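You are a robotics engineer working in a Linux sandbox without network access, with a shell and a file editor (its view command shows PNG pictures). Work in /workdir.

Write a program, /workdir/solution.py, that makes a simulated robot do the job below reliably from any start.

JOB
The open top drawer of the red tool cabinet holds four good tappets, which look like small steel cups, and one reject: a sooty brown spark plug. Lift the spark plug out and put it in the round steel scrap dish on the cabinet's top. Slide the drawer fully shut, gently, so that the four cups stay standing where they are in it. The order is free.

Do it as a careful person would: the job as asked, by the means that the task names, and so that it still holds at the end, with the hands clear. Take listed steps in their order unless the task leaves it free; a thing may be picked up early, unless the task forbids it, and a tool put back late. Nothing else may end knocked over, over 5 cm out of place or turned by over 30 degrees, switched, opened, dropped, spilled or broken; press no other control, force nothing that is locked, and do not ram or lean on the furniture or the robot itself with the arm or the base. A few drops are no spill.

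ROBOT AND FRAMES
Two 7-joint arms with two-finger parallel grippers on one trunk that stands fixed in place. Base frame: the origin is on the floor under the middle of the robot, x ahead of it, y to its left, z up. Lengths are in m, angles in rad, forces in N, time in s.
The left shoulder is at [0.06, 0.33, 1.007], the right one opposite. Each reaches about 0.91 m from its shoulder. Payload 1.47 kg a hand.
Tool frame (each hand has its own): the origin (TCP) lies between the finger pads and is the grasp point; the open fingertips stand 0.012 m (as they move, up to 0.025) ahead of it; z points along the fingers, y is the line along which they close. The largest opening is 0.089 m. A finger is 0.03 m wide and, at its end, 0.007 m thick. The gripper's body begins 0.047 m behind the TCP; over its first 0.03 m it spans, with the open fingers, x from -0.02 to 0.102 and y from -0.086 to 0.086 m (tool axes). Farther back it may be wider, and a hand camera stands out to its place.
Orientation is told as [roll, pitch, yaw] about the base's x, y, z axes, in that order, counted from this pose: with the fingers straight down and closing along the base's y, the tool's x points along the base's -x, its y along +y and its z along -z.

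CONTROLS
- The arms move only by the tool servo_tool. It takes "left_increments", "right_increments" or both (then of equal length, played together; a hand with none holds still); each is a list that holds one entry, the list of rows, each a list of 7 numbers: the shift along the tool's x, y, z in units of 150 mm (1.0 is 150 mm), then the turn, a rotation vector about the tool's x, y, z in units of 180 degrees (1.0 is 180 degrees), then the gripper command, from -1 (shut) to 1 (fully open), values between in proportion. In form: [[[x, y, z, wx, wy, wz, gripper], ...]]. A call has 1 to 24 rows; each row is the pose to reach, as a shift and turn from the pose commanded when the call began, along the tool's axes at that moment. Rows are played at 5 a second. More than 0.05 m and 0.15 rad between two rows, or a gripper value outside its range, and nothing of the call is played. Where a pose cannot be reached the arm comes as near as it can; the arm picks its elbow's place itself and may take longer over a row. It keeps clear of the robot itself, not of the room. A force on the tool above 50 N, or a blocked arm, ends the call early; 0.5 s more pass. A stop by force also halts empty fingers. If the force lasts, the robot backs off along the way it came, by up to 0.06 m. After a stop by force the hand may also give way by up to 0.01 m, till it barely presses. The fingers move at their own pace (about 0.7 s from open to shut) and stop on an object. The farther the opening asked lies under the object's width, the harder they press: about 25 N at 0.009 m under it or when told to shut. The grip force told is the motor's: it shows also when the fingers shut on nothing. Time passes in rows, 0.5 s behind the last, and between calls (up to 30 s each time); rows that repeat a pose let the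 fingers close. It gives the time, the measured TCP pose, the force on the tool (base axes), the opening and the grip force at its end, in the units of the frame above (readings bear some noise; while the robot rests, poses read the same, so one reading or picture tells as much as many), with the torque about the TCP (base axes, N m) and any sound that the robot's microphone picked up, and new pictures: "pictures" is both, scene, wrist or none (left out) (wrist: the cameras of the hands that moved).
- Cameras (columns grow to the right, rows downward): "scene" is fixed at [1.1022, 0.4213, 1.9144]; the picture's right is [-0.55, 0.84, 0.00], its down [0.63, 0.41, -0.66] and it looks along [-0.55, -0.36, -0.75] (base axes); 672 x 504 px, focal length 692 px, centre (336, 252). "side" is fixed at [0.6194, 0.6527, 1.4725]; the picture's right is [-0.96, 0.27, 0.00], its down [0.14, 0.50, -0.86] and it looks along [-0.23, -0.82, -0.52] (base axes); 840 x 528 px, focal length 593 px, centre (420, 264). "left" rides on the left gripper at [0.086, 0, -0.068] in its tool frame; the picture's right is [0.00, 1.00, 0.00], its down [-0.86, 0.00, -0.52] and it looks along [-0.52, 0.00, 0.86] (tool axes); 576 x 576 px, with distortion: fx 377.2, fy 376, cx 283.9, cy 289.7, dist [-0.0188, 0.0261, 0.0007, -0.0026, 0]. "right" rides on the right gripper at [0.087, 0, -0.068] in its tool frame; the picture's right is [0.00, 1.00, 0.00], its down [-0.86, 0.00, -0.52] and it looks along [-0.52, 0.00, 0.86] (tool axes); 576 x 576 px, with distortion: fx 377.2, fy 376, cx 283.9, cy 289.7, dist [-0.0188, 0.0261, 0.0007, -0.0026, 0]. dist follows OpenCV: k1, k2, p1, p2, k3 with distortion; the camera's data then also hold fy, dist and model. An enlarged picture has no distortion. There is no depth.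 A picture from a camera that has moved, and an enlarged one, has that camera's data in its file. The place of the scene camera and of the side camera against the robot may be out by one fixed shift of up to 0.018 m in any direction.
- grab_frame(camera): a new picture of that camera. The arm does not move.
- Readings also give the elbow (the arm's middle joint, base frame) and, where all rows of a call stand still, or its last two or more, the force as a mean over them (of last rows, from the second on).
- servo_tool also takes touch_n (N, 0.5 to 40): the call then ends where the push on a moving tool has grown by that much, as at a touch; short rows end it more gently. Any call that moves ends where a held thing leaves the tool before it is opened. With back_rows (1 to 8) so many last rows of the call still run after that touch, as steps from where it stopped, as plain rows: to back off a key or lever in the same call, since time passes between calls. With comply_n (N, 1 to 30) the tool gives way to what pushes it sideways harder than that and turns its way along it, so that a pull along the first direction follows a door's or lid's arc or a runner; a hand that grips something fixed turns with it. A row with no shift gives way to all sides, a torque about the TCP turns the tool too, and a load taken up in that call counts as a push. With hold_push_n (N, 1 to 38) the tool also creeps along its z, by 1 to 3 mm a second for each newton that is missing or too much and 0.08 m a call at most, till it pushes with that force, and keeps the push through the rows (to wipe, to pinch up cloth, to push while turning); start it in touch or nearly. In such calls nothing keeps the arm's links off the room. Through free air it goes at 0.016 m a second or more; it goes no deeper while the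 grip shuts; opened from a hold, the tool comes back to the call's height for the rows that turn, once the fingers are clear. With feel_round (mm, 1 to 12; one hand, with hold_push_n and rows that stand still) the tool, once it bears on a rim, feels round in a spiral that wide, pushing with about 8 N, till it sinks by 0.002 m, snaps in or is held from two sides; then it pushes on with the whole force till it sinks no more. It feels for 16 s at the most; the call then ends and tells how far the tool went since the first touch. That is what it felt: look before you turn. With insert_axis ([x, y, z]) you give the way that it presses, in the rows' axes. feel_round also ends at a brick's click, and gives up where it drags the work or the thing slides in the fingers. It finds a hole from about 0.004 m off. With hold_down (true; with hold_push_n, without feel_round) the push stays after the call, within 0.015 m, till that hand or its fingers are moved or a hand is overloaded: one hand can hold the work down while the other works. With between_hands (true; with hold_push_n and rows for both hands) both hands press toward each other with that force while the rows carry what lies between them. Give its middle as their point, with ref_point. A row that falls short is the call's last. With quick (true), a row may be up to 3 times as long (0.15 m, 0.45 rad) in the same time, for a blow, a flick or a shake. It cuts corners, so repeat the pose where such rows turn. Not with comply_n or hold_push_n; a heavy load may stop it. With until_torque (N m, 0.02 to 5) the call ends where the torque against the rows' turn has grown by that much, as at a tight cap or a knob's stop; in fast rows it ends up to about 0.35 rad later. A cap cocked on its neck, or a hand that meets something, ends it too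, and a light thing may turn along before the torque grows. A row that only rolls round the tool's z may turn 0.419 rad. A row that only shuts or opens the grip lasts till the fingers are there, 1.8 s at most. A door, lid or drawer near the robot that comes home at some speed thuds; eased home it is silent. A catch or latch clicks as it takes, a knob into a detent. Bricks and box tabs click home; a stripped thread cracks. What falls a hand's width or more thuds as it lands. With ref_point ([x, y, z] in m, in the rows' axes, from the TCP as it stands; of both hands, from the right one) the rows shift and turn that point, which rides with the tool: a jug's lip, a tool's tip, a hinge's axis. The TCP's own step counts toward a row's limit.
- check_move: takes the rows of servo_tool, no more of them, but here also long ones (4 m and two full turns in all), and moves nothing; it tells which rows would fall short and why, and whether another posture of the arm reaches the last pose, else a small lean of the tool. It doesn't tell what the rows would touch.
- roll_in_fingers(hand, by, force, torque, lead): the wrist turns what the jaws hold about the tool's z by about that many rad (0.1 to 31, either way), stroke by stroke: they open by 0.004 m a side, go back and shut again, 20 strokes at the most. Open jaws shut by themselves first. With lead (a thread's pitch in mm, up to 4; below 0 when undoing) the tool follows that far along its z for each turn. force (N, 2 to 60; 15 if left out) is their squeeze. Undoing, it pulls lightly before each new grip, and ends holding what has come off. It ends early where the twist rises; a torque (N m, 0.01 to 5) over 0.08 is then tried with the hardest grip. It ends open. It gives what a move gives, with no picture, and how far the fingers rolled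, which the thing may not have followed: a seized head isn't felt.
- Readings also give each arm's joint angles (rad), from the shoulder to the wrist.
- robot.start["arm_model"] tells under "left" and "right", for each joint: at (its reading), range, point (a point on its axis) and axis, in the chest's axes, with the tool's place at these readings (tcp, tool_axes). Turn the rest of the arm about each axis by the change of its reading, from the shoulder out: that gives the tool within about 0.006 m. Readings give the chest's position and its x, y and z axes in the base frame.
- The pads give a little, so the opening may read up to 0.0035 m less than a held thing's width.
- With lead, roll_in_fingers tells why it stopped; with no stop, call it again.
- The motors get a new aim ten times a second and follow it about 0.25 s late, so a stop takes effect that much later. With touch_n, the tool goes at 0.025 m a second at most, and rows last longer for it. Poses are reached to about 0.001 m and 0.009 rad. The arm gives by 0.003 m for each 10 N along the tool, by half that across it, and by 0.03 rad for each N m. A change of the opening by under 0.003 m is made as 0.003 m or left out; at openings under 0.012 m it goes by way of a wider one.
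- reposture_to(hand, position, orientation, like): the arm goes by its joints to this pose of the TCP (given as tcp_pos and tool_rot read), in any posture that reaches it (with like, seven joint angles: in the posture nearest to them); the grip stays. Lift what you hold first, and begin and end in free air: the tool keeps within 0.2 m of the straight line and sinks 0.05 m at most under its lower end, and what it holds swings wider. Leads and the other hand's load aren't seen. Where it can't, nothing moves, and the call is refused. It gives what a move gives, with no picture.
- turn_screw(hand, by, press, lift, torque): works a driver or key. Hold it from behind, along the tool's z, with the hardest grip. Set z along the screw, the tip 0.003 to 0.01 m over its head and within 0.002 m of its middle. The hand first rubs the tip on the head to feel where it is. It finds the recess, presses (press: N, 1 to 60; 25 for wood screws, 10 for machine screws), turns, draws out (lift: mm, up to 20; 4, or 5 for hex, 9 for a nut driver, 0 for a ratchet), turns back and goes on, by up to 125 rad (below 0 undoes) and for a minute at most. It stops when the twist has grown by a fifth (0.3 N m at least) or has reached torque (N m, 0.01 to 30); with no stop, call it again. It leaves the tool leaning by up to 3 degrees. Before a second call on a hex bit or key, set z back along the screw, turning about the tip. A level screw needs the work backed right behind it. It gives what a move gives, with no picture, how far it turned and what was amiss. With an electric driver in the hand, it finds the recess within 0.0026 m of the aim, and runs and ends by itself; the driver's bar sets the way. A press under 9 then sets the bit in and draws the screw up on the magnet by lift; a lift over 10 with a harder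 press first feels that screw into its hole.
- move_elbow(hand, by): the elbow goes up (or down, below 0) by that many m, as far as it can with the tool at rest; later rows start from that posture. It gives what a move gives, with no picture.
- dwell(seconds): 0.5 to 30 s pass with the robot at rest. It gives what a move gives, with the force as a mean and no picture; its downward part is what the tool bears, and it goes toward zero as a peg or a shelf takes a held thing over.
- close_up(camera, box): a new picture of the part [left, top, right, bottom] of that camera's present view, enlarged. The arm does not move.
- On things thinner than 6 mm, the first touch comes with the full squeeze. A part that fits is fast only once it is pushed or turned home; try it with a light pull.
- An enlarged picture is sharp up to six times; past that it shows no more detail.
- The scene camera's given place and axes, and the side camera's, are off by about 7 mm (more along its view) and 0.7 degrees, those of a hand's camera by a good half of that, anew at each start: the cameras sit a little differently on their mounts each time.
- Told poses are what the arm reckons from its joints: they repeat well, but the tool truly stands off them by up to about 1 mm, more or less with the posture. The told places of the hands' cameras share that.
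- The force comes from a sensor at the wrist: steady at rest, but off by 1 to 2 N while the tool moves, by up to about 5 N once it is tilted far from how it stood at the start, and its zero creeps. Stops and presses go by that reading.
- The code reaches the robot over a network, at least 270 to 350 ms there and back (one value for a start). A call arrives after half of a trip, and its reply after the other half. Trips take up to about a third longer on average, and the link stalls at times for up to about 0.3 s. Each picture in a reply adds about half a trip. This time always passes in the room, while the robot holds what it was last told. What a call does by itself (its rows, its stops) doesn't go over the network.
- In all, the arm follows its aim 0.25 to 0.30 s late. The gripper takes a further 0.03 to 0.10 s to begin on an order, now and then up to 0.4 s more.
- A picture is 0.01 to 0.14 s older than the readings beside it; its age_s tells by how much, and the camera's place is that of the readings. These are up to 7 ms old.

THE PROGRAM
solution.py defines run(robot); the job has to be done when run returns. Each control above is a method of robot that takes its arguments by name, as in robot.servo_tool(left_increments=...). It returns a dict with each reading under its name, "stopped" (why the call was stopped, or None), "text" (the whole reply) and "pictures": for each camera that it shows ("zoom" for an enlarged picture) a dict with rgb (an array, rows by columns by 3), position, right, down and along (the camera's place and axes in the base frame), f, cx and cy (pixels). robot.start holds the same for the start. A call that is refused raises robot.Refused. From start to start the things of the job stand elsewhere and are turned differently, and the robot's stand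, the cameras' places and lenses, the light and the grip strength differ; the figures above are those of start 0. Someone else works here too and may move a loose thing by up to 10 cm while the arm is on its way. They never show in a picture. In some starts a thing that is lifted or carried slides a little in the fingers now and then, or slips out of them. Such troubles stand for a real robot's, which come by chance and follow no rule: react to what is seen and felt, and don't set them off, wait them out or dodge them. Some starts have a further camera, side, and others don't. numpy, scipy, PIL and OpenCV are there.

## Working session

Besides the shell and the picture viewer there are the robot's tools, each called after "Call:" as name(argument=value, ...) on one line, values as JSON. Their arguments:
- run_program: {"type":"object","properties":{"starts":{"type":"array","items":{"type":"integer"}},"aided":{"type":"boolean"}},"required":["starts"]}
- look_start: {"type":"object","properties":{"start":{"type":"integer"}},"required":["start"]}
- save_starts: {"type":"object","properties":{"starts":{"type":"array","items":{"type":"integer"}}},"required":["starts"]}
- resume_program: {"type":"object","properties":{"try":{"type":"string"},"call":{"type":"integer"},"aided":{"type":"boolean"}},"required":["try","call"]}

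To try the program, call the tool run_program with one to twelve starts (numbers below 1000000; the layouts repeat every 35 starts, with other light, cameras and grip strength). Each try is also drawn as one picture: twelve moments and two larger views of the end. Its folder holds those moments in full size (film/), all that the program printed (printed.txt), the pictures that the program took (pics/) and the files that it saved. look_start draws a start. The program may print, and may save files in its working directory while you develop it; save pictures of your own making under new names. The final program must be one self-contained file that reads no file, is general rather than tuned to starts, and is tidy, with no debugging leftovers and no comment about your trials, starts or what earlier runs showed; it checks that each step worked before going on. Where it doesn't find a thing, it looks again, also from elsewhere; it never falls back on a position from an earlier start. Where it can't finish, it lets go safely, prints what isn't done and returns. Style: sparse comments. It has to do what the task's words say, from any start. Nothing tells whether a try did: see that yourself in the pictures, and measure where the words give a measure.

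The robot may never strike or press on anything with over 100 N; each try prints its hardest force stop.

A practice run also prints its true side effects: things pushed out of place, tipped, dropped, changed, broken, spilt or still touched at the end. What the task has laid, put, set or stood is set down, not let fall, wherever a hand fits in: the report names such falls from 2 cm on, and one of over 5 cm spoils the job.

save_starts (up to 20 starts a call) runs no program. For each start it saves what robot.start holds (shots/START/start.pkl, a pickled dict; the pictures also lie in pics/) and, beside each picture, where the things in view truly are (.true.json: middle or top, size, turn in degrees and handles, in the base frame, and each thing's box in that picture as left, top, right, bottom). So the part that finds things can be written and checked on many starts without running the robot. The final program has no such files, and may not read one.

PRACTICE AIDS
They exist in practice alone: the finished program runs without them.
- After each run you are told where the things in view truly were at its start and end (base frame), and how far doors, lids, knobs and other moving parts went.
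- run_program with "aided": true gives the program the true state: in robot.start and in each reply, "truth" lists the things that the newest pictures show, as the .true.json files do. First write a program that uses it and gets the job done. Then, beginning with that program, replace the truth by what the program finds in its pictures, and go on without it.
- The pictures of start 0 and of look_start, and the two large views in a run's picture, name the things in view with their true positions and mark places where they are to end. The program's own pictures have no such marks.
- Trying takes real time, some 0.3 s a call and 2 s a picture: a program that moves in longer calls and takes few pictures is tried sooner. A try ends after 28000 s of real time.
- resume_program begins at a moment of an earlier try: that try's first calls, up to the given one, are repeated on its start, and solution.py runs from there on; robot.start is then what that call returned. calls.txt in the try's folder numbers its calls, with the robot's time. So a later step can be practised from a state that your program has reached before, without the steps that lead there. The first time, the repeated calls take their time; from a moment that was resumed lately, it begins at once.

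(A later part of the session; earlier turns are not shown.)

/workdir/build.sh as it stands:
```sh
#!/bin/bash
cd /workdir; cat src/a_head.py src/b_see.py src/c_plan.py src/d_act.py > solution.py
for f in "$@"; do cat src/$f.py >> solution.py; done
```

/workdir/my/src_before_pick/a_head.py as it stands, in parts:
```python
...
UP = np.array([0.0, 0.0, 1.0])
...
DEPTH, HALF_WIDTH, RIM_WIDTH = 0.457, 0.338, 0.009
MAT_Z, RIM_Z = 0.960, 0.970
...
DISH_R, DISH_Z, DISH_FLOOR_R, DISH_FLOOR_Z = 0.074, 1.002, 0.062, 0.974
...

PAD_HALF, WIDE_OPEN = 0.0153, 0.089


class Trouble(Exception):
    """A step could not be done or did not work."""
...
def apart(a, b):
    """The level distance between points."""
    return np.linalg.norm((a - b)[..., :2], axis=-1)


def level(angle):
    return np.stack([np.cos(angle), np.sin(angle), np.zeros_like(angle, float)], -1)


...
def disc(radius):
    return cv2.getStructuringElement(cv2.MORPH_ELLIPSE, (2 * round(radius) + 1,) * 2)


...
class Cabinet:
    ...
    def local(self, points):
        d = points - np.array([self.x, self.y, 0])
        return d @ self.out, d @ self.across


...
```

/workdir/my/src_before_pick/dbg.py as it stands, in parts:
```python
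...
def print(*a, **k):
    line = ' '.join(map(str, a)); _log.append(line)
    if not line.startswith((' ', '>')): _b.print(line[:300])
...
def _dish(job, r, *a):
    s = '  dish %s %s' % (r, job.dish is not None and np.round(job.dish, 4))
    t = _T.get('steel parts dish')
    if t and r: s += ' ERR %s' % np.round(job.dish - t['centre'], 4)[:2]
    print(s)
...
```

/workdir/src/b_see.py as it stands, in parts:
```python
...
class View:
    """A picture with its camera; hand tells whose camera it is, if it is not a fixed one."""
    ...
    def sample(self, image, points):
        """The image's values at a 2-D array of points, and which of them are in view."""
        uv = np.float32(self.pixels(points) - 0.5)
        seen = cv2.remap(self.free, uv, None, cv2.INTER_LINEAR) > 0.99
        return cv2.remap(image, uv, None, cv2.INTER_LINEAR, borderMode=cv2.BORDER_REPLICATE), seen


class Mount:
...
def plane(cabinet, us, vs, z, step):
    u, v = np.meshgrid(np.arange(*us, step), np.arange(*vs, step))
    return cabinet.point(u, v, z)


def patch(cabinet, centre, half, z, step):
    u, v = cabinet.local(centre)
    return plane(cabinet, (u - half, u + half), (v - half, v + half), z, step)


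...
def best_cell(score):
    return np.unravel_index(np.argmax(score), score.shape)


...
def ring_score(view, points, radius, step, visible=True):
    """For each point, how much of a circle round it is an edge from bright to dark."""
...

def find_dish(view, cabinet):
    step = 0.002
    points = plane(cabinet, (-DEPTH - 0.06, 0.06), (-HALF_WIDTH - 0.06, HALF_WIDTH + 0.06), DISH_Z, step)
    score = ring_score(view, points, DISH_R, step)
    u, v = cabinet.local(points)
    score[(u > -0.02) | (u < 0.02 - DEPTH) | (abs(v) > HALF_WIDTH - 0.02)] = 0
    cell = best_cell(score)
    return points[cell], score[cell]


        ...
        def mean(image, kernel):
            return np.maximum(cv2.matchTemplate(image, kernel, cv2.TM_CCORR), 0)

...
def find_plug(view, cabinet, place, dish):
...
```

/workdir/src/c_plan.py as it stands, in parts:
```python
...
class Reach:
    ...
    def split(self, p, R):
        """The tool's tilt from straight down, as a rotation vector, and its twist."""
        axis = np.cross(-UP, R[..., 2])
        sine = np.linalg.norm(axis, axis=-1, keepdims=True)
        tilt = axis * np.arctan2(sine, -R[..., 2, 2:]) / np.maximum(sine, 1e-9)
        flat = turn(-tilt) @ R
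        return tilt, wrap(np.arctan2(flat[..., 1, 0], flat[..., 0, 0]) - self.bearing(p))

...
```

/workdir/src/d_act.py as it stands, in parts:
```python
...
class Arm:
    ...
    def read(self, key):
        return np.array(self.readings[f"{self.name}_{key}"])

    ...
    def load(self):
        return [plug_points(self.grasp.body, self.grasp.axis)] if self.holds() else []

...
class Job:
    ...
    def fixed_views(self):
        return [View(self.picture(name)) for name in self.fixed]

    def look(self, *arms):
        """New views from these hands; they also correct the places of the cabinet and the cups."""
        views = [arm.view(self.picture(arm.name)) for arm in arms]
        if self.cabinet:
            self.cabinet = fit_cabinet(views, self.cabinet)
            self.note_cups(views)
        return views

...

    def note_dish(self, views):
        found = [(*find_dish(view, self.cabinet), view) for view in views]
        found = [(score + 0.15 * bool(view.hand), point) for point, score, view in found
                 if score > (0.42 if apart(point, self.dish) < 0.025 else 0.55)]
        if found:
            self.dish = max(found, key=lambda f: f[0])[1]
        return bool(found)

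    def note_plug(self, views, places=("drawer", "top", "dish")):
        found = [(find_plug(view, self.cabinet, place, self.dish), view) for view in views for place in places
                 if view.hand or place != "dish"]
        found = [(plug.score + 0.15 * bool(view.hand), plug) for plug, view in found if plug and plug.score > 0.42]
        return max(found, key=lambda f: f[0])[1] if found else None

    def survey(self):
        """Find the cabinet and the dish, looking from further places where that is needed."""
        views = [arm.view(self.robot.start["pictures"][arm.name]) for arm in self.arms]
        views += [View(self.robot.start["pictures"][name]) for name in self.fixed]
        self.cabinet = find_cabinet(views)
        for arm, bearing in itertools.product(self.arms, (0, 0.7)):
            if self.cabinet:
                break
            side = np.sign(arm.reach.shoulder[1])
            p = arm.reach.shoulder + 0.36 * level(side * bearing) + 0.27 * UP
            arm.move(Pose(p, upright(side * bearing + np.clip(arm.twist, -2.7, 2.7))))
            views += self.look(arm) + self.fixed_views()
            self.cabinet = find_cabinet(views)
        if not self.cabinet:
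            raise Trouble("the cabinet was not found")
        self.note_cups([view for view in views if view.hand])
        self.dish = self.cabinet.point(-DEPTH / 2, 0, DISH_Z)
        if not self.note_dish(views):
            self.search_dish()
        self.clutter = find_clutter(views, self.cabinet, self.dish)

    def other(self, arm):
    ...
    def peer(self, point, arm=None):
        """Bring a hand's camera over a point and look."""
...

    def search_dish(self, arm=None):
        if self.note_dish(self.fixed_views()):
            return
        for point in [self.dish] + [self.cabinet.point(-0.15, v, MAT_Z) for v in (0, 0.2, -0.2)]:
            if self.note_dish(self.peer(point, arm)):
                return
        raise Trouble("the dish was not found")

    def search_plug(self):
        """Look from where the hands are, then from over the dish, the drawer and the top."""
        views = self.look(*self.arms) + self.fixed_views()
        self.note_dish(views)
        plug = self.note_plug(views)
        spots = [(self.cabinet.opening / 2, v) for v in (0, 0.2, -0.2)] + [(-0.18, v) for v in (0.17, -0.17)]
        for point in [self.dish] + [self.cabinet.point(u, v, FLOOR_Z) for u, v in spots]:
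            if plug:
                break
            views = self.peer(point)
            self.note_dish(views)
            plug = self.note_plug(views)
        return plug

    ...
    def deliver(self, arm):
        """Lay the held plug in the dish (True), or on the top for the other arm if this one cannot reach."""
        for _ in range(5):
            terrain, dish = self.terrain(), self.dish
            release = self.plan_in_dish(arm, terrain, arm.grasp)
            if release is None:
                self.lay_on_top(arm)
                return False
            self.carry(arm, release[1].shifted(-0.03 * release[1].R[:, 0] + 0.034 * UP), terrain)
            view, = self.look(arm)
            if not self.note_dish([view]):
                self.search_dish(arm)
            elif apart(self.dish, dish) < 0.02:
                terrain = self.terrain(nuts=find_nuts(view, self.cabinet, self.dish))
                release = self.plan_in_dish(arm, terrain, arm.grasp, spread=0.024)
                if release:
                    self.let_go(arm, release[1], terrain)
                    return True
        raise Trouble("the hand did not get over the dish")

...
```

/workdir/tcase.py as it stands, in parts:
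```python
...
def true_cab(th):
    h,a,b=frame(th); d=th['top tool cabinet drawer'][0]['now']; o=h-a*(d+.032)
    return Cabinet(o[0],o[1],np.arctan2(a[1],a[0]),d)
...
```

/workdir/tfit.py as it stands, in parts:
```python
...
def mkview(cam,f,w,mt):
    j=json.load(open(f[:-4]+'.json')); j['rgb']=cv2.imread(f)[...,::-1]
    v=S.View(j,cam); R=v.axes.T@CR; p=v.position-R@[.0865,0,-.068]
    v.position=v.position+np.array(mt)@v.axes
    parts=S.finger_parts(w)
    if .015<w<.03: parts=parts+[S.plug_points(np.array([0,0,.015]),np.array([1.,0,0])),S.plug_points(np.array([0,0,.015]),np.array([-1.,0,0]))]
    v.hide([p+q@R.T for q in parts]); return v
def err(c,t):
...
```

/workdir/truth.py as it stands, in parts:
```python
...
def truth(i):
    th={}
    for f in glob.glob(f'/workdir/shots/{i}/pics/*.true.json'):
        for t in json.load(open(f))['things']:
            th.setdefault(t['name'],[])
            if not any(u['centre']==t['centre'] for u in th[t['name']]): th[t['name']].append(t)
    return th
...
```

View /workdir/my/v.png

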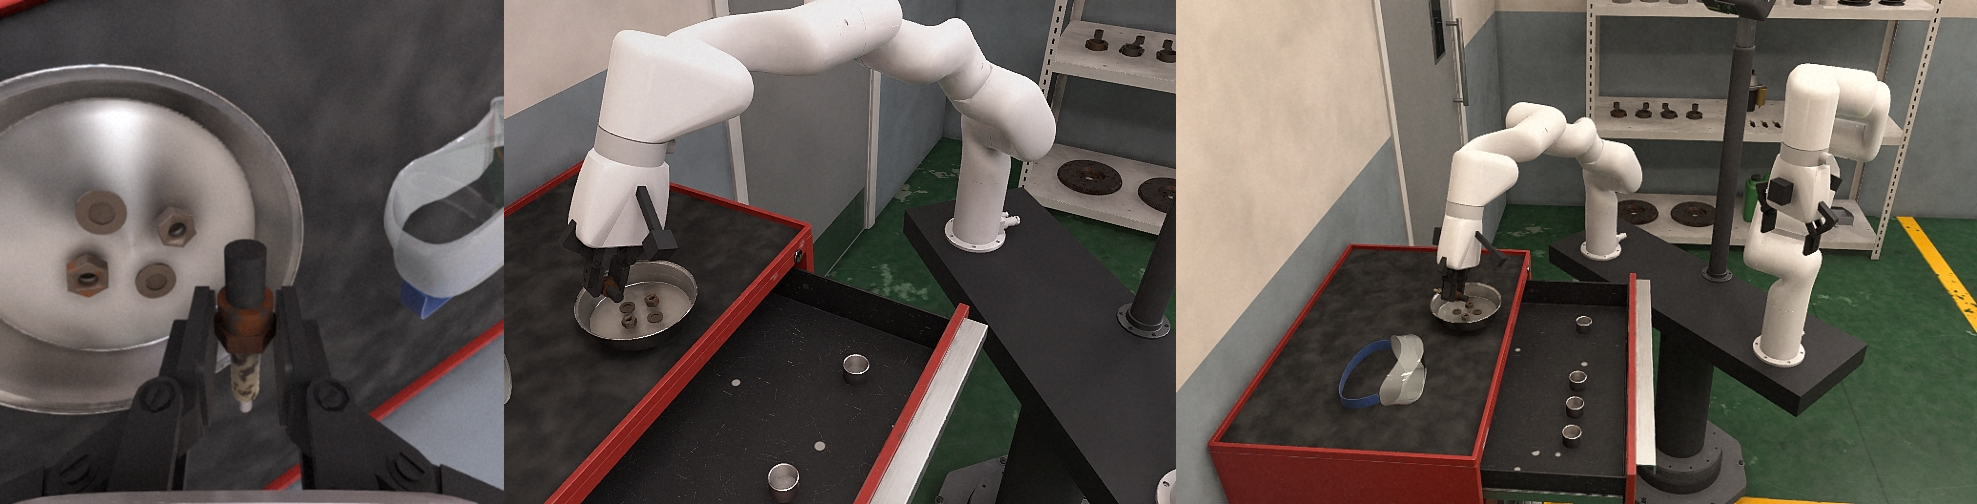

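```bash
cd /workdir && ./build.sh && cat > tdishdata.py <<'E'
import glob,re,json,pickle,numpy as np,cv2,solution as S,tfit
from truth import truth
from tcase import true_cab
from multiprocessing import Pool
def items():
    out=[]
    for lf in sorted(glob.glob('runs/01[0-9]_*/log.txt')+glob.glob('runs/00[89]_*/log.txt')):
        d=lf[:-8]; i=int(re.search(r'start(\d+)',d)[1])%35
        L=open(lf).read().split('\n'); m=[l for l in L if ' mount ' in l]
        if not m: continue
        mt=eval(m[-1].split('mount')[1]); w={'l':.089,'r':.089}; fr=[]; step=''
        for l in L:
            if l.startswith('> '): step=l.split()[1]
            if l.startswith('   servo'): w[l.split()[1]]=float(re.search(r' w(\d\.\d+)',l)[1])
            if l.startswith('   frame'): c=l.split()[1]; fr.append((c,w.get(c[0]),step))
        pics=sorted(p for p in glob.glob(d+'/pics/*.png') if '/000_' not in p)
        if len(pics)!=len(fr): print('skip',d,len(pics),len(fr)); continue
        pics=sorted(glob.glob(d+'/pics/000_*.png'))+pics; fr=[(p.split('_')[-1][:-4],.089,'start') for p in pics[:len(pics)-len(fr)]]+fr
        for p,(c,wd,st) in list(zip(pics,fr))[:40]: out.append((i,c,p,wd,mt[c=='right'],st))
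    return out
def view(it):
    i,c,p,wd,mt,st=it
    if c in S.HANDS: return tfit.mkview(c,p,wd,mt)
    j=json.load(open(p[:-4]+'.json')); j['rgb']=cv2.imread(p)[...,::-1]; return S.View(j)
def one(it):
    th=truth(it[0]); v=view(it); t=np.append(th['steel parts dish'][0]['centre'][:2],S.DISH_Z)
    p,s=S.find_dish(v,true_cab(th))
    ring=t+S.DISH_R*S.level(np.linspace(0,6.28,60)); vis=v.sample(v.grey,ring[None])[1].mean()
    return s,float(S.apart(p,t)),vis
if __name__=='__main__':
    cv2.setNumThreads(1); I=items()
    with Pool(8) as P: R=np.array(P.map(one,I,8))
    pickle.dump((I,R),open('my/dishdata.pkl','wb')); print(len(I))
    hand=np.array([it[1] in S.HANDS for it in I]); st=np.array([it[5] for it in I])
    np.set_printoptions(precision=3,suppress=True,linewidth=200)
    for name,m in (('hand',hand),('fixed',~hand),('deliver',hand&(st=='deliver'))):
        print(name)
        for lo,hi in ((0,.3),(.3,.35),(.35,.42),(.42,.5),(.5,.55),(.55,.65),(.65,1.1)):
            e=R[m&(R[:,0]>=lo)&(R[:,0]<hi),1]; print('  score',lo,hi,'n',len(e),'err<1cm %d 1-2.5 %d 2.5-4.5 %d >4.5 %d'%tuple(np.histogram(e,[0,.01,.025,.045,9])[0]))
    for it,r in zip(I,R):
        if it[1] in S.HANDS and r[0]>.42 and r[1]>.012 and it[5]!='start': print(it[2],it[5],r)
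E
sed -i "s/    v.hide(\[p+q@R.T for q in parts\]); return v/    parts=parts+[S.box((-0.03, 0.03), (-0.052, 0.052), (-0.05, -0.047))]\n&/" tfit.py; time python3 tdishdata.py
```

```text
2143
hand
  score 0 0.3 n 576 err<1cm 2 1-2.5 1 2.5-4.5 0 >4.5 573
  score 0.3 0.35 n 74 err<1cm 9 1-2.5 3 2.5-4.5 0 >4.5 62
  score 0.35 0.42 n 109 err<1cm 20 1-2.5 1 2.5-4.5 1 >4.5 87
  score 0.42 0.5 n 77 err<1cm 34 1-2.5 3 2.5-4.5 0 >4.5 40
  score 0.5 0.55 n 38 err<1cm 34 1-2.5 3 2.5-4.5 0 >4.5 1
  score 0.55 0.65 n 70 err<1cm 67 1-2.5 3 2.5-4.5 0 >4.5 0
  score 0.65 1.1 n 424 err<1cm 415 1-2.5 9 2.5-4.5 0 >4.5 0
fixed
  score 0 0.3 n 20 err<1cm 0 1-2.5 1 2.5-4.5 1 >4.5 18
  score 0.3 0.35 n 27 err<1cm 19 1-2.5 1 2.5-4.5 0 >4.5 7
  score 0.35 0.42 n 25 err<1cm 5 1-2.5 7 2.5-4.5 2 >4.5 11
  score 0.42 0.5 n 43 err<1cm 5 1-2.5 20 2.5-4.5 14 >4.5 4
  score 0.5 0.55 n 30 err<1cm 14 1-2.5 12 2.5-4.5 2 >4.5 2
  score 0.55 0.65 n 86 err<1cm 12 1-2.5 67 2.5-4.5 7 >4.5 0
  score 0.65 1.1 n 544 err<1cm 131 1-2.5 382 2.5-4.5 30 >4.5 1
deliver
  score 0 0.3 n 1 err<1cm 1 1-2.5 0 2.5-4.5 0 >4.5 0
  score 0.3 0.35 n 0 err<1cm 0 1-2.5 0 2.5-4.5 0 >4.5 0
  score 0.35 0.42 n 2 err<1cm 1 1-2.5 0 2.5-4.5 1 >4.5 0
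  score 0.42 0.5 n 7 err<1cm 5 1-2.5 1 2.5-4.5 0 >4.5 1
  score 0.5 0.55 n 6 err<1cm 6 1-2.5 0 2.5-4.5 0 >4.5 0
  score 0.55 0.65 n 20 err<1cm 20 1-2.5 0 2.5-4.5 0 >4.5 0
  score 0.65 1.1 n 56 err<1cm 56 1-2.5 0 2.5-4.5 0 >4.5 0
runs/008_start46/pics/083_left.png slide [0.438 0.439 0.   ]
runs/008_start48/pics/087_left.png slide [0.462 0.402 0.317]
runs/008_start49/pics/001_left.png search_plug [0.459 0.32  0.   ]
runs/008_start49/pics/002_right.png search_plug [0.538 0.013 1.   ]
runs/008_start49/pics/086_left.png slide [0.656 0.017 0.583]
runs/008_start52/pics/084_left.png slide [0.517 0.432 0.   ]
runs/009_start20/pics/089_left.png slide [0.487 0.429 0.   ]
runs/009_start9/pics/001_left.png search_plug [0.439 0.327 0.083]
runs/010_start0/pics/036_left.png slide [0.603 0.019 0.617]
runs/010_start0/pics/165_left.png slide [0.463 0.358 0.317]
runs/010_start32/pics/060_left.png peer [0.476 0.316 0.083]
runs/010_start6/pics/122_left.png slide [0.46  0.392 0.017]
runs/011_start0/pics/149_left.png slide [0.472 0.357 0.35 ]
runs/012_start6/pics/139_left.png slide [0.454 0.391 0.   ]
runs/012_start9/pics/001_left.png search_plug [0.441 0.327 0.083]
runs/013_start0/pics/119_left.png slide [0.495 0.354 0.383]
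runs/014_start20/pics/159_left.png slide [0.49  0.426 0.   ]
runs/014_start6/pics/117_left.png slide [0.464 0.393 0.   ]
runs/014_start9/pics/001_left.png search_plug [0.439 0.327 0.083]
runs/014_start9/pics/120_left.png slide [0.445 0.338 0.317]
runs/015_start0/pics/099_left.png slide [0.467 0.36  0.35 ]
runs/015_start16/pics/045_right.png deliver [0.492 0.181 0.317]
runs/015_start20/pics/115_left.png slide [0.48  0.428 0.017]
runs/015_start34/pics/102_left.png slide [0.478 0.31  0.367]
runs/015_start6/pics/108_left.png slide [0.464 0.392 0.   ]
runs/015_start9/pics/001_left.png search_plug [0.439 0.327 0.083]
runs/015_start9/pics/193_right.png pick [0.429 0.181 0.   ]
runs/016_start10007/pics/078_left.png slide [0.491 0.361 0.233]
runs/016_start77777/pics/001_left.png search_plug [0.424 0.374 0.217]
runs/016_start77777/pics/084_left.png slide [0.438 0.418 0.05 ]
runs/017_start1/pics/001_left.png search_plug [0.421 0.36  0.05 ]
runs/017_start19/pics/014_left.png slide [0.792 0.013 0.5  ]
runs/017_start31/pics/118_left.png slide [0.423 0.407 0.   ]
runs/017_start33/pics/094_right.png deliver [0.426 0.016 0.817]
runs/017_start4/pics/118_left.png slide [0.755 0.014 0.567]
runs/017_start5/pics/117_left.png slide [0.429 0.359 0.317]
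real	0m54.930s
user	1m32.416s
sys	0m15.776s
```

```bash
cd /workdir && cat > t1.py <<'E'
from tdishdata import *
I,R=pickle.load(open('my/dishdata.pkl','rb')); tiles=[]
for it,r in zip(I,R):
    if it[5]=='deliver' and it[1] in S.HANDS and r[0]<.56 or it[2].endswith('017_start19/pics/112_right.png'):
        th=truth(it[0]); v=view(it); t=np.append(th['steel parts dish'][0]['centre'][:2],S.DISH_Z)
        pts=S.patch(true_cab(th),t,.1,S.DISH_Z,.0008); col,seen=v.sample(v.log,pts)
        im=np.uint8(np.clip(np.exp(col)-10,0,255)*np.where(seen,1,.4)[...,None])[...,::-1].copy(); im=cv2.resize(im,(250,250))
        for a in np.linspace(0,6.28,24): cv2.circle(im,(int(125+92.5*np.cos(a)),int(125+92.5*np.sin(a))),1,(0,255,0),-1)
        cv2.putText(im,'%s %.2f %.3f'%(it[2][5:17],r[0],r[1]),(2,12),0,.42,(0,255,255)); tiles.append(im)
while len(tiles)%6: tiles.append(tiles[0]*0)
cv2.imwrite('my/v.png',np.vstack([np.hstack(tiles[k:k+6]) for k in range(0,len(tiles),6)]))
E
python3 t1.py
```

```text
(no output)
```

View /workdir/my/v.png

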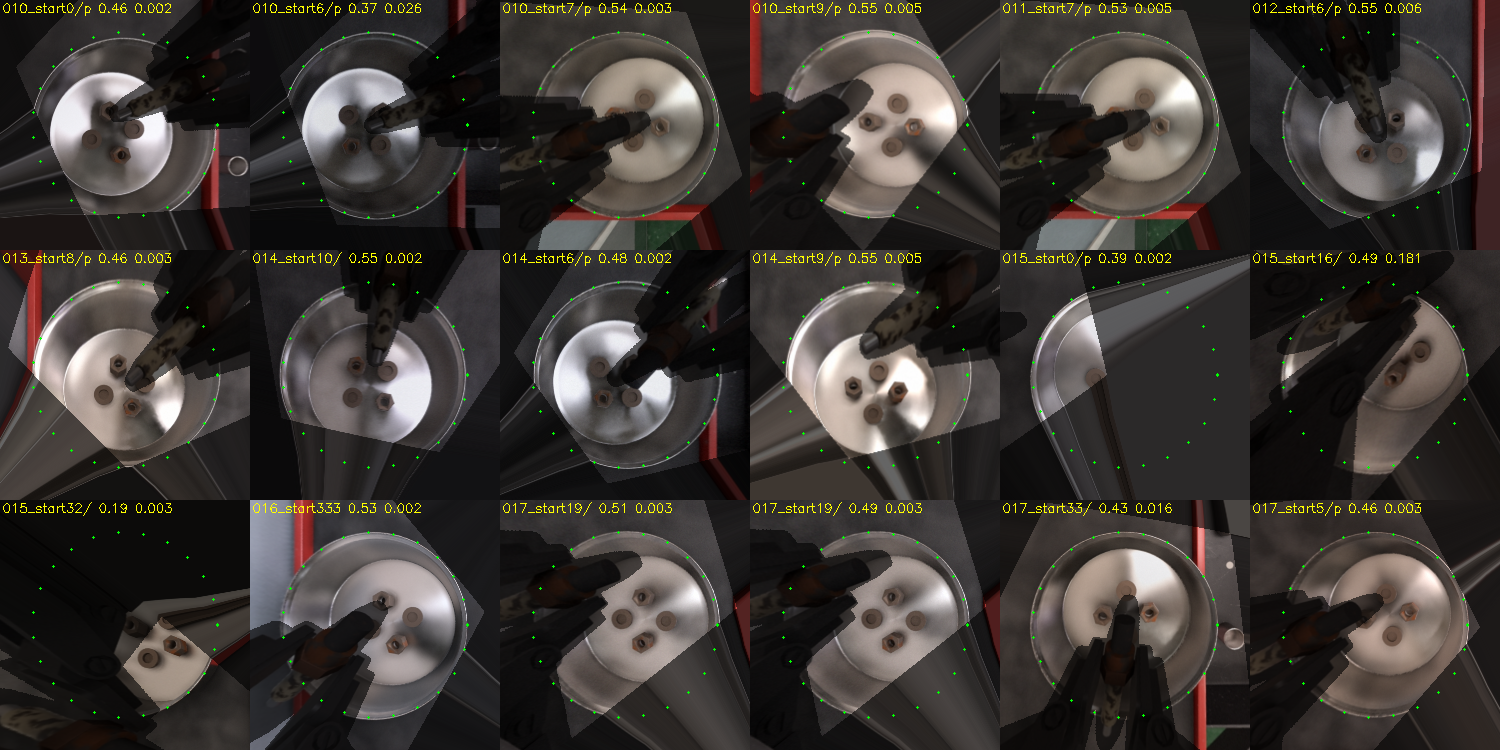

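```bash
cd /workdir && cat > t2.py <<'E'
from tdishdata import *
I,_=pickle.load(open('my/dishdata.pkl','rb'))
def one(it):
    th=truth(it[0]); v=view(it); t=np.append(th['steel parts dish'][0]['centre'][:2],S.DISH_Z); cab=true_cab(th)
    step=.002
    pts=S.plane(cab,(-S.DEPTH-.06,.06),(-S.HALF_WIDTH-.06,S.HALF_WIDTH+.06),S.DISH_Z,step)
    u,w=cab.local(pts); bad=(u>-.02)|(u<.02-S.DEPTH)|(abs(w)>S.HALF_WIDTH-.02)
    rim=S.ring_score(v,pts,S.DISH_R,step)
    fl=S.ring_score(v,pts-(S.DISH_Z-S.DISH_FLOOR_Z)*S.UP,S.DISH_FLOOR_R,step)
    rim2=S.ring_score(v,pts,S.DISH_R+.002,step)
    fl1=cv2.dilate(fl,S.disc(1)); p=lambda x:np.maximum(x,0)
    out=[]
    for sc in (rim,rim2,rim+.4*fl1,rim2+.4*fl1,rim+.7*fl1,rim2+.7*fl1,np.maximum(rim,1.2*np.sqrt(p(rim2)*p(fl1)))):
        sc=np.where(bad,0,sc); c=S.best_cell(sc); out.append((sc[c],float(S.apart(pts[c],t))))
    return out
if __name__=='__main__':
    cv2.setNumThreads(1)
    with Pool(8) as P: R=np.array(P.map(one,I,8))
    pickle.dump(R,open('my/dishR.pkl','wb'))
    hand=np.array([it[1] in S.HANDS for it in I]); st=np.array([it[5] for it in I])
    np.set_printoptions(precision=3,suppress=True,linewidth=200)
    for k in range(R.shape[1]):
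        s,e=R[:,k].T; fh=np.sort(s[hand&(e>.025)])[-4:]; ff=np.sort(s[~hand&(e>.05)])[-4:]; thr=fh[-1]+.02
        d=hand&(st=='deliver')
        print(k,'false hand',fh,'false fixed',ff,'| hand ok',(hand&(s>thr)&(e<.012)).sum(),'1.2-2.5cm',(hand&(s>thr)&(e>=.012)).sum(),'fixed ok',(~hand&(s>thr)&(e<.05)).sum(),'deliver ok',(d&(s>thr)&(e<.008)).sum(),'/',d.sum(),'low',np.sort(s[d])[:8])
E
time python3 t2.py
```

```text
0 false hand [0.491 0.492 0.495 0.517] false fixed [0.429 0.512 0.522 0.673] | hand ok 496 1.2-2.5cm 8 fixed ok 643 deliver ok 79 / 92 low [0.186 0.369 0.392 0.426 0.456 0.463 0.463 0.477]
1 false hand [0.495 0.5   0.505 0.513] false fixed [0.43  0.437 0.44  0.51 ] | hand ok 497 1.2-2.5cm 6 fixed ok 684 deliver ok 80 / 92 low [0.18  0.383 0.465 0.467 0.477 0.481 0.487 0.489]
2 false hand [0.549 0.553 0.555 0.655] false fixed [0.488 0.49  0.5   0.577] | hand ok 511 1.2-2.5cm 6 fixed ok 671 deliver ok 88 / 92 low [0.295 0.41  0.589 0.655 0.708 0.71  0.72  0.722]
3 false hand [0.575 0.576 0.579 0.621] false fixed [0.49  0.492 0.493 0.573] | hand ok 526 1.2-2.5cm 4 fixed ok 694 deliver ok 89 / 92 low [0.291 0.405 0.621 0.679 0.689 0.698 0.702 0.719]
4 false hand [0.615 0.618 0.626 0.783] false fixed [0.586 0.588 0.595 0.603] | hand ok 513 1.2-2.5cm 5 fixed ok 670 deliver ok 88 / 92 low [0.379 0.436 0.763 0.783 0.814 0.837 0.87  0.873]
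5 false hand [0.65  0.65  0.651 0.737] false fixed [0.535 0.535 0.554 0.56 ] | hand ok 525 1.2-2.5cm 4 fixed ok 692 deliver ok 89 / 92 low [0.375 0.424 0.737 0.781 0.804 0.808 0.837 0.857]
6 false hand [0.49  0.491 0.495 0.517] false fixed [0.426 0.426 0.429 0.512] | hand ok 528 1.2-2.5cm 10 fixed ok 688 deliver ok 89 / 92 low [0.269 0.392 0.525 0.567 0.569 0.599 0.6   0.624]
real	1m50.345s
user	3m4.477s
sys	0m32.469s
```

```bash
cd /workdir && python3 - <<'E'
def sub(p,a,b):
    s=open(p).read(); assert s.count(a)==1,(p,a); open(p,'w').write(s.replace(a,b))
def between(p,a,b,new):
    s=open(p).read(); i=s.index(a); j=s.index(b,i); open(p,'w').write(s[:i]+new+s[j:])
sub('src/b_see.py','''def find_dish(view, cabinet):
''','''def find_dish(view, cabinet):
    """The best match of the dish's rim, helped by the edge of its floor: (middle, score)."""
''')
sub('src/b_see.py','''    score = ring_score(view, points, DISH_R, step)
''','''    rim = np.maximum(ring_score(view, points, DISH_R + 0.002, step), 0)
    floor = np.maximum(ring_score(view, points + (DISH_FLOOR_Z - DISH_Z) * UP, DISH_FLOOR_R, step), 0)
    score = np.maximum(rim, 1.25 * np.sqrt(rim * cv2.dilate(floor, disc(1))))
''')
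p='src/d_act.py'
between(p,"    def note_dish(self, views):","    def note_plug(",'''    def note_dish(self, views):
        """The view that shows the dish best, if any does. Fixed cameras are too coarse for small corrections."""
        found = [(*find_dish(view, self.cabinet), view) for view in views]
        point, score, view = max(found, key=lambda f: f[1] + (f[1] > DISH_SCORE and bool(f[2].hand)))
        if score <= DISH_SCORE:
            return None
        if view.hand or self.dish is None or apart(point, self.dish) > 0.045:
            self.dish = point
        return view

''')
sub(p,"if plug and plug.score > 0.42]","if plug and plug.score > PLUG_SCORE]")
sub(p,'''        found = [(plug.score + 0.15 * bool(view.hand), plug) for plug, view in found if plug and plug.score > PLUG_SCORE]
''','''        found = [(plug.score + 0.15 * bool(view.hand), plug) for plug, view in found
                 if plug and plug.score > PLUG_SCORE]
''')
sub(p,'''        self.dish = self.cabinet.point(-DEPTH / 2, 0, DISH_Z)
        if not self.note_dish(views):
            self.search_dish()
''','''        if not self.note_dish(views):
            self.dish = self.cabinet.point(-DEPTH / 2, 0, DISH_Z)
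            self.search_dish()
''')
between(p,"    def search_dish(self, arm=None):","    def search_plug(",'''    def search_dish(self, arm=None):
        """A hand's view of the dish: from over the place where it is thought to be, else from others."""
        self.note_dish(self.fixed_views())
        for point in [self.dish] + [self.cabinet.point(-0.15, v, MAT_Z) for v in (0, 0.2, -0.2)]:
            if view := self.note_dish(self.peer(point, arm)):
                return view
        raise Trouble("the dish was not found")

''')
sub(p,'''            view, = self.look(arm)
            if not self.note_dish([view]):
                self.search_dish(arm)
            elif apart(self.dish, dish) < 0.02:
''','''            view = self.note_dish(self.look(arm)) or self.search_dish(arm)
            if apart(self.dish, dish) < 0.02:
''')
sub('src/a_head.py','''PAD_HALF, WIDE_OPEN = 0.0153, 0.089
''','''PAD_HALF, WIDE_OPEN = 0.0153, 0.089
DISH_SCORE, PLUG_SCORE = 0.56, 0.42
''')
sub('src/dbg.py',"s = '  dish %s %s' % (r, job","s = '  dish %s %s' % (r and (r.hand or 'fixed'), job")
E
./build.sh && python3 tdishdata.py | head -32; cat > t3.py <<'E'
from tdishdata import *
from dataclasses import replace
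I,_=pickle.load(open('my/dishdata.pkl','rb'))
def last_search(d):
    f=sorted(glob.glob(d+'/pics/*_scene.png'))[-1]; n=int(f.split('/')[-1][:3]); return range(n-2,n+2)
J=[it for it in I if it[2][5:8] in('008','009','016') and it[5] in('search_plug','slide') and int(it[2].split('/')[-1][:3]) in last_search(it[2].split('/pics')[0])]
def one(it):
    th=truth(it[0]); v=view(it); t=np.append(th['steel parts dish'][0]['centre'][:2],S.DISH_Z); cab=true_cab(th)
    return [(p.score if (p:=S.find_plug(v,cab,pl,t)) else 0) for pl in ('drawer','top')]
if __name__=='__main__':
    cv2.setNumThreads(1)
    with Pool(8) as P: R=np.array(P.map(one,J,4))
    print(len(J))
    for k in np.argsort(-R.max(1))[:8]: print(J[k][2],R[k].round(2))
E
python3 t3.py; echo; cat runs/01[2-7]*/log.txt | awk '/^> /{s=$2} /^  plug/{if(s=="pick"){ if($2=="None")print "None"; else for(i=1;i<=NF;i++) if($i=="sc") print $(i+1)}}' | sort | head -14 | tr '\n' ' '
```

```text
2143
hand
  score 0 0.3 n 565 err<1cm 4 1-2.5 1 2.5-4.5 0 >4.5 560
  score 0.3 0.35 n 72 err<1cm 4 1-2.5 3 2.5-4.5 0 >4.5 65
  score 0.35 0.42 n 102 err<1cm 23 1-2.5 4 2.5-4.5 0 >4.5 75
  score 0.42 0.5 n 70 err<1cm 21 1-2.5 1 2.5-4.5 0 >4.5 48
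  score 0.5 0.55 n 24 err<1cm 20 1-2.5 1 2.5-4.5 0 >4.5 3
  score 0.55 0.65 n 43 err<1cm 37 1-2.5 6 2.5-4.5 0 >4.5 0
  score 0.65 1.1 n 492 err<1cm 483 1-2.5 9 2.5-4.5 0 >4.5 0
fixed
  score 0 0.3 n 20 err<1cm 0 1-2.5 0 2.5-4.5 0 >4.5 20
  score 0.3 0.35 n 27 err<1cm 20 1-2.5 2 2.5-4.5 1 >4.5 4
  score 0.35 0.42 n 18 err<1cm 6 1-2.5 1 2.5-4.5 0 >4.5 11
  score 0.42 0.5 n 9 err<1cm 2 1-2.5 4 2.5-4.5 0 >4.5 3
  score 0.5 0.55 n 12 err<1cm 2 1-2.5 9 2.5-4.5 0 >4.5 1
  score 0.55 0.65 n 18 err<1cm 7 1-2.5 9 2.5-4.5 2 >4.5 0
  score 0.65 1.1 n 671 err<1cm 167 1-2.5 453 2.5-4.5 51 >4.5 0
deliver
  score 0 0.3 n 1 err<1cm 1 1-2.5 0 2.5-4.5 0 >4.5 0
  score 0.3 0.35 n 0 err<1cm 0 1-2.5 0 2.5-4.5 0 >4.5 0
  score 0.35 0.42 n 1 err<1cm 1 1-2.5 0 2.5-4.5 0 >4.5 0
  score 0.42 0.5 n 0 err<1cm 0 1-2.5 0 2.5-4.5 0 >4.5 0
  score 0.5 0.55 n 2 err<1cm 2 1-2.5 0 2.5-4.5 0 >4.5 0
  score 0.55 0.65 n 6 err<1cm 6 1-2.5 0 2.5-4.5 0 >4.5 0
  score 0.65 1.1 n 82 err<1cm 82 1-2.5 0 2.5-4.5 0 >4.5 0
runs/008_start40/pics/001_left.png search_plug [0.424 0.312 0.067]
runs/008_start46/pics/083_left.png slide [0.438 0.44  0.   ]
runs/008_start48/pics/087_left.png slide [0.455 0.404 0.317]
runs/008_start49/pics/001_left.png search_plug [0.469 0.32  0.   ]
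runs/008_start49/pics/002_right.png search_plug [0.784 0.014 1.   ]
runs/008_start49/pics/086_left.png slide [0.62  0.019 0.583]
runs/008_start50/pics/001_left.png search_plug [0.43  0.411 0.2  ]
128
runs/008_start40/pics/051_side.png [0.18 0.36]
runs/009_start13/pics/051_side.png [0.32 0.  ]
runs/008_start50/pics/050_scene.png [0.26 0.3 ]
runs/009_start32/pics/051_scene.png [0.   0.21]
runs/009_start34/pics/052_side.png [0.  0.2]
runs/016_start250019/pics/052_side.png [0.   0.14]
runs/016_start3333/pics/051_scene.png [0.   0.14]
runs/008_start65/pics/046_scene.png [0.   0.13]

0.55 0.56 0.56 0.56 0.57 0.60 0.61 0.62 0.64 0.64 0.66 0.66 0.66 0.67 
```

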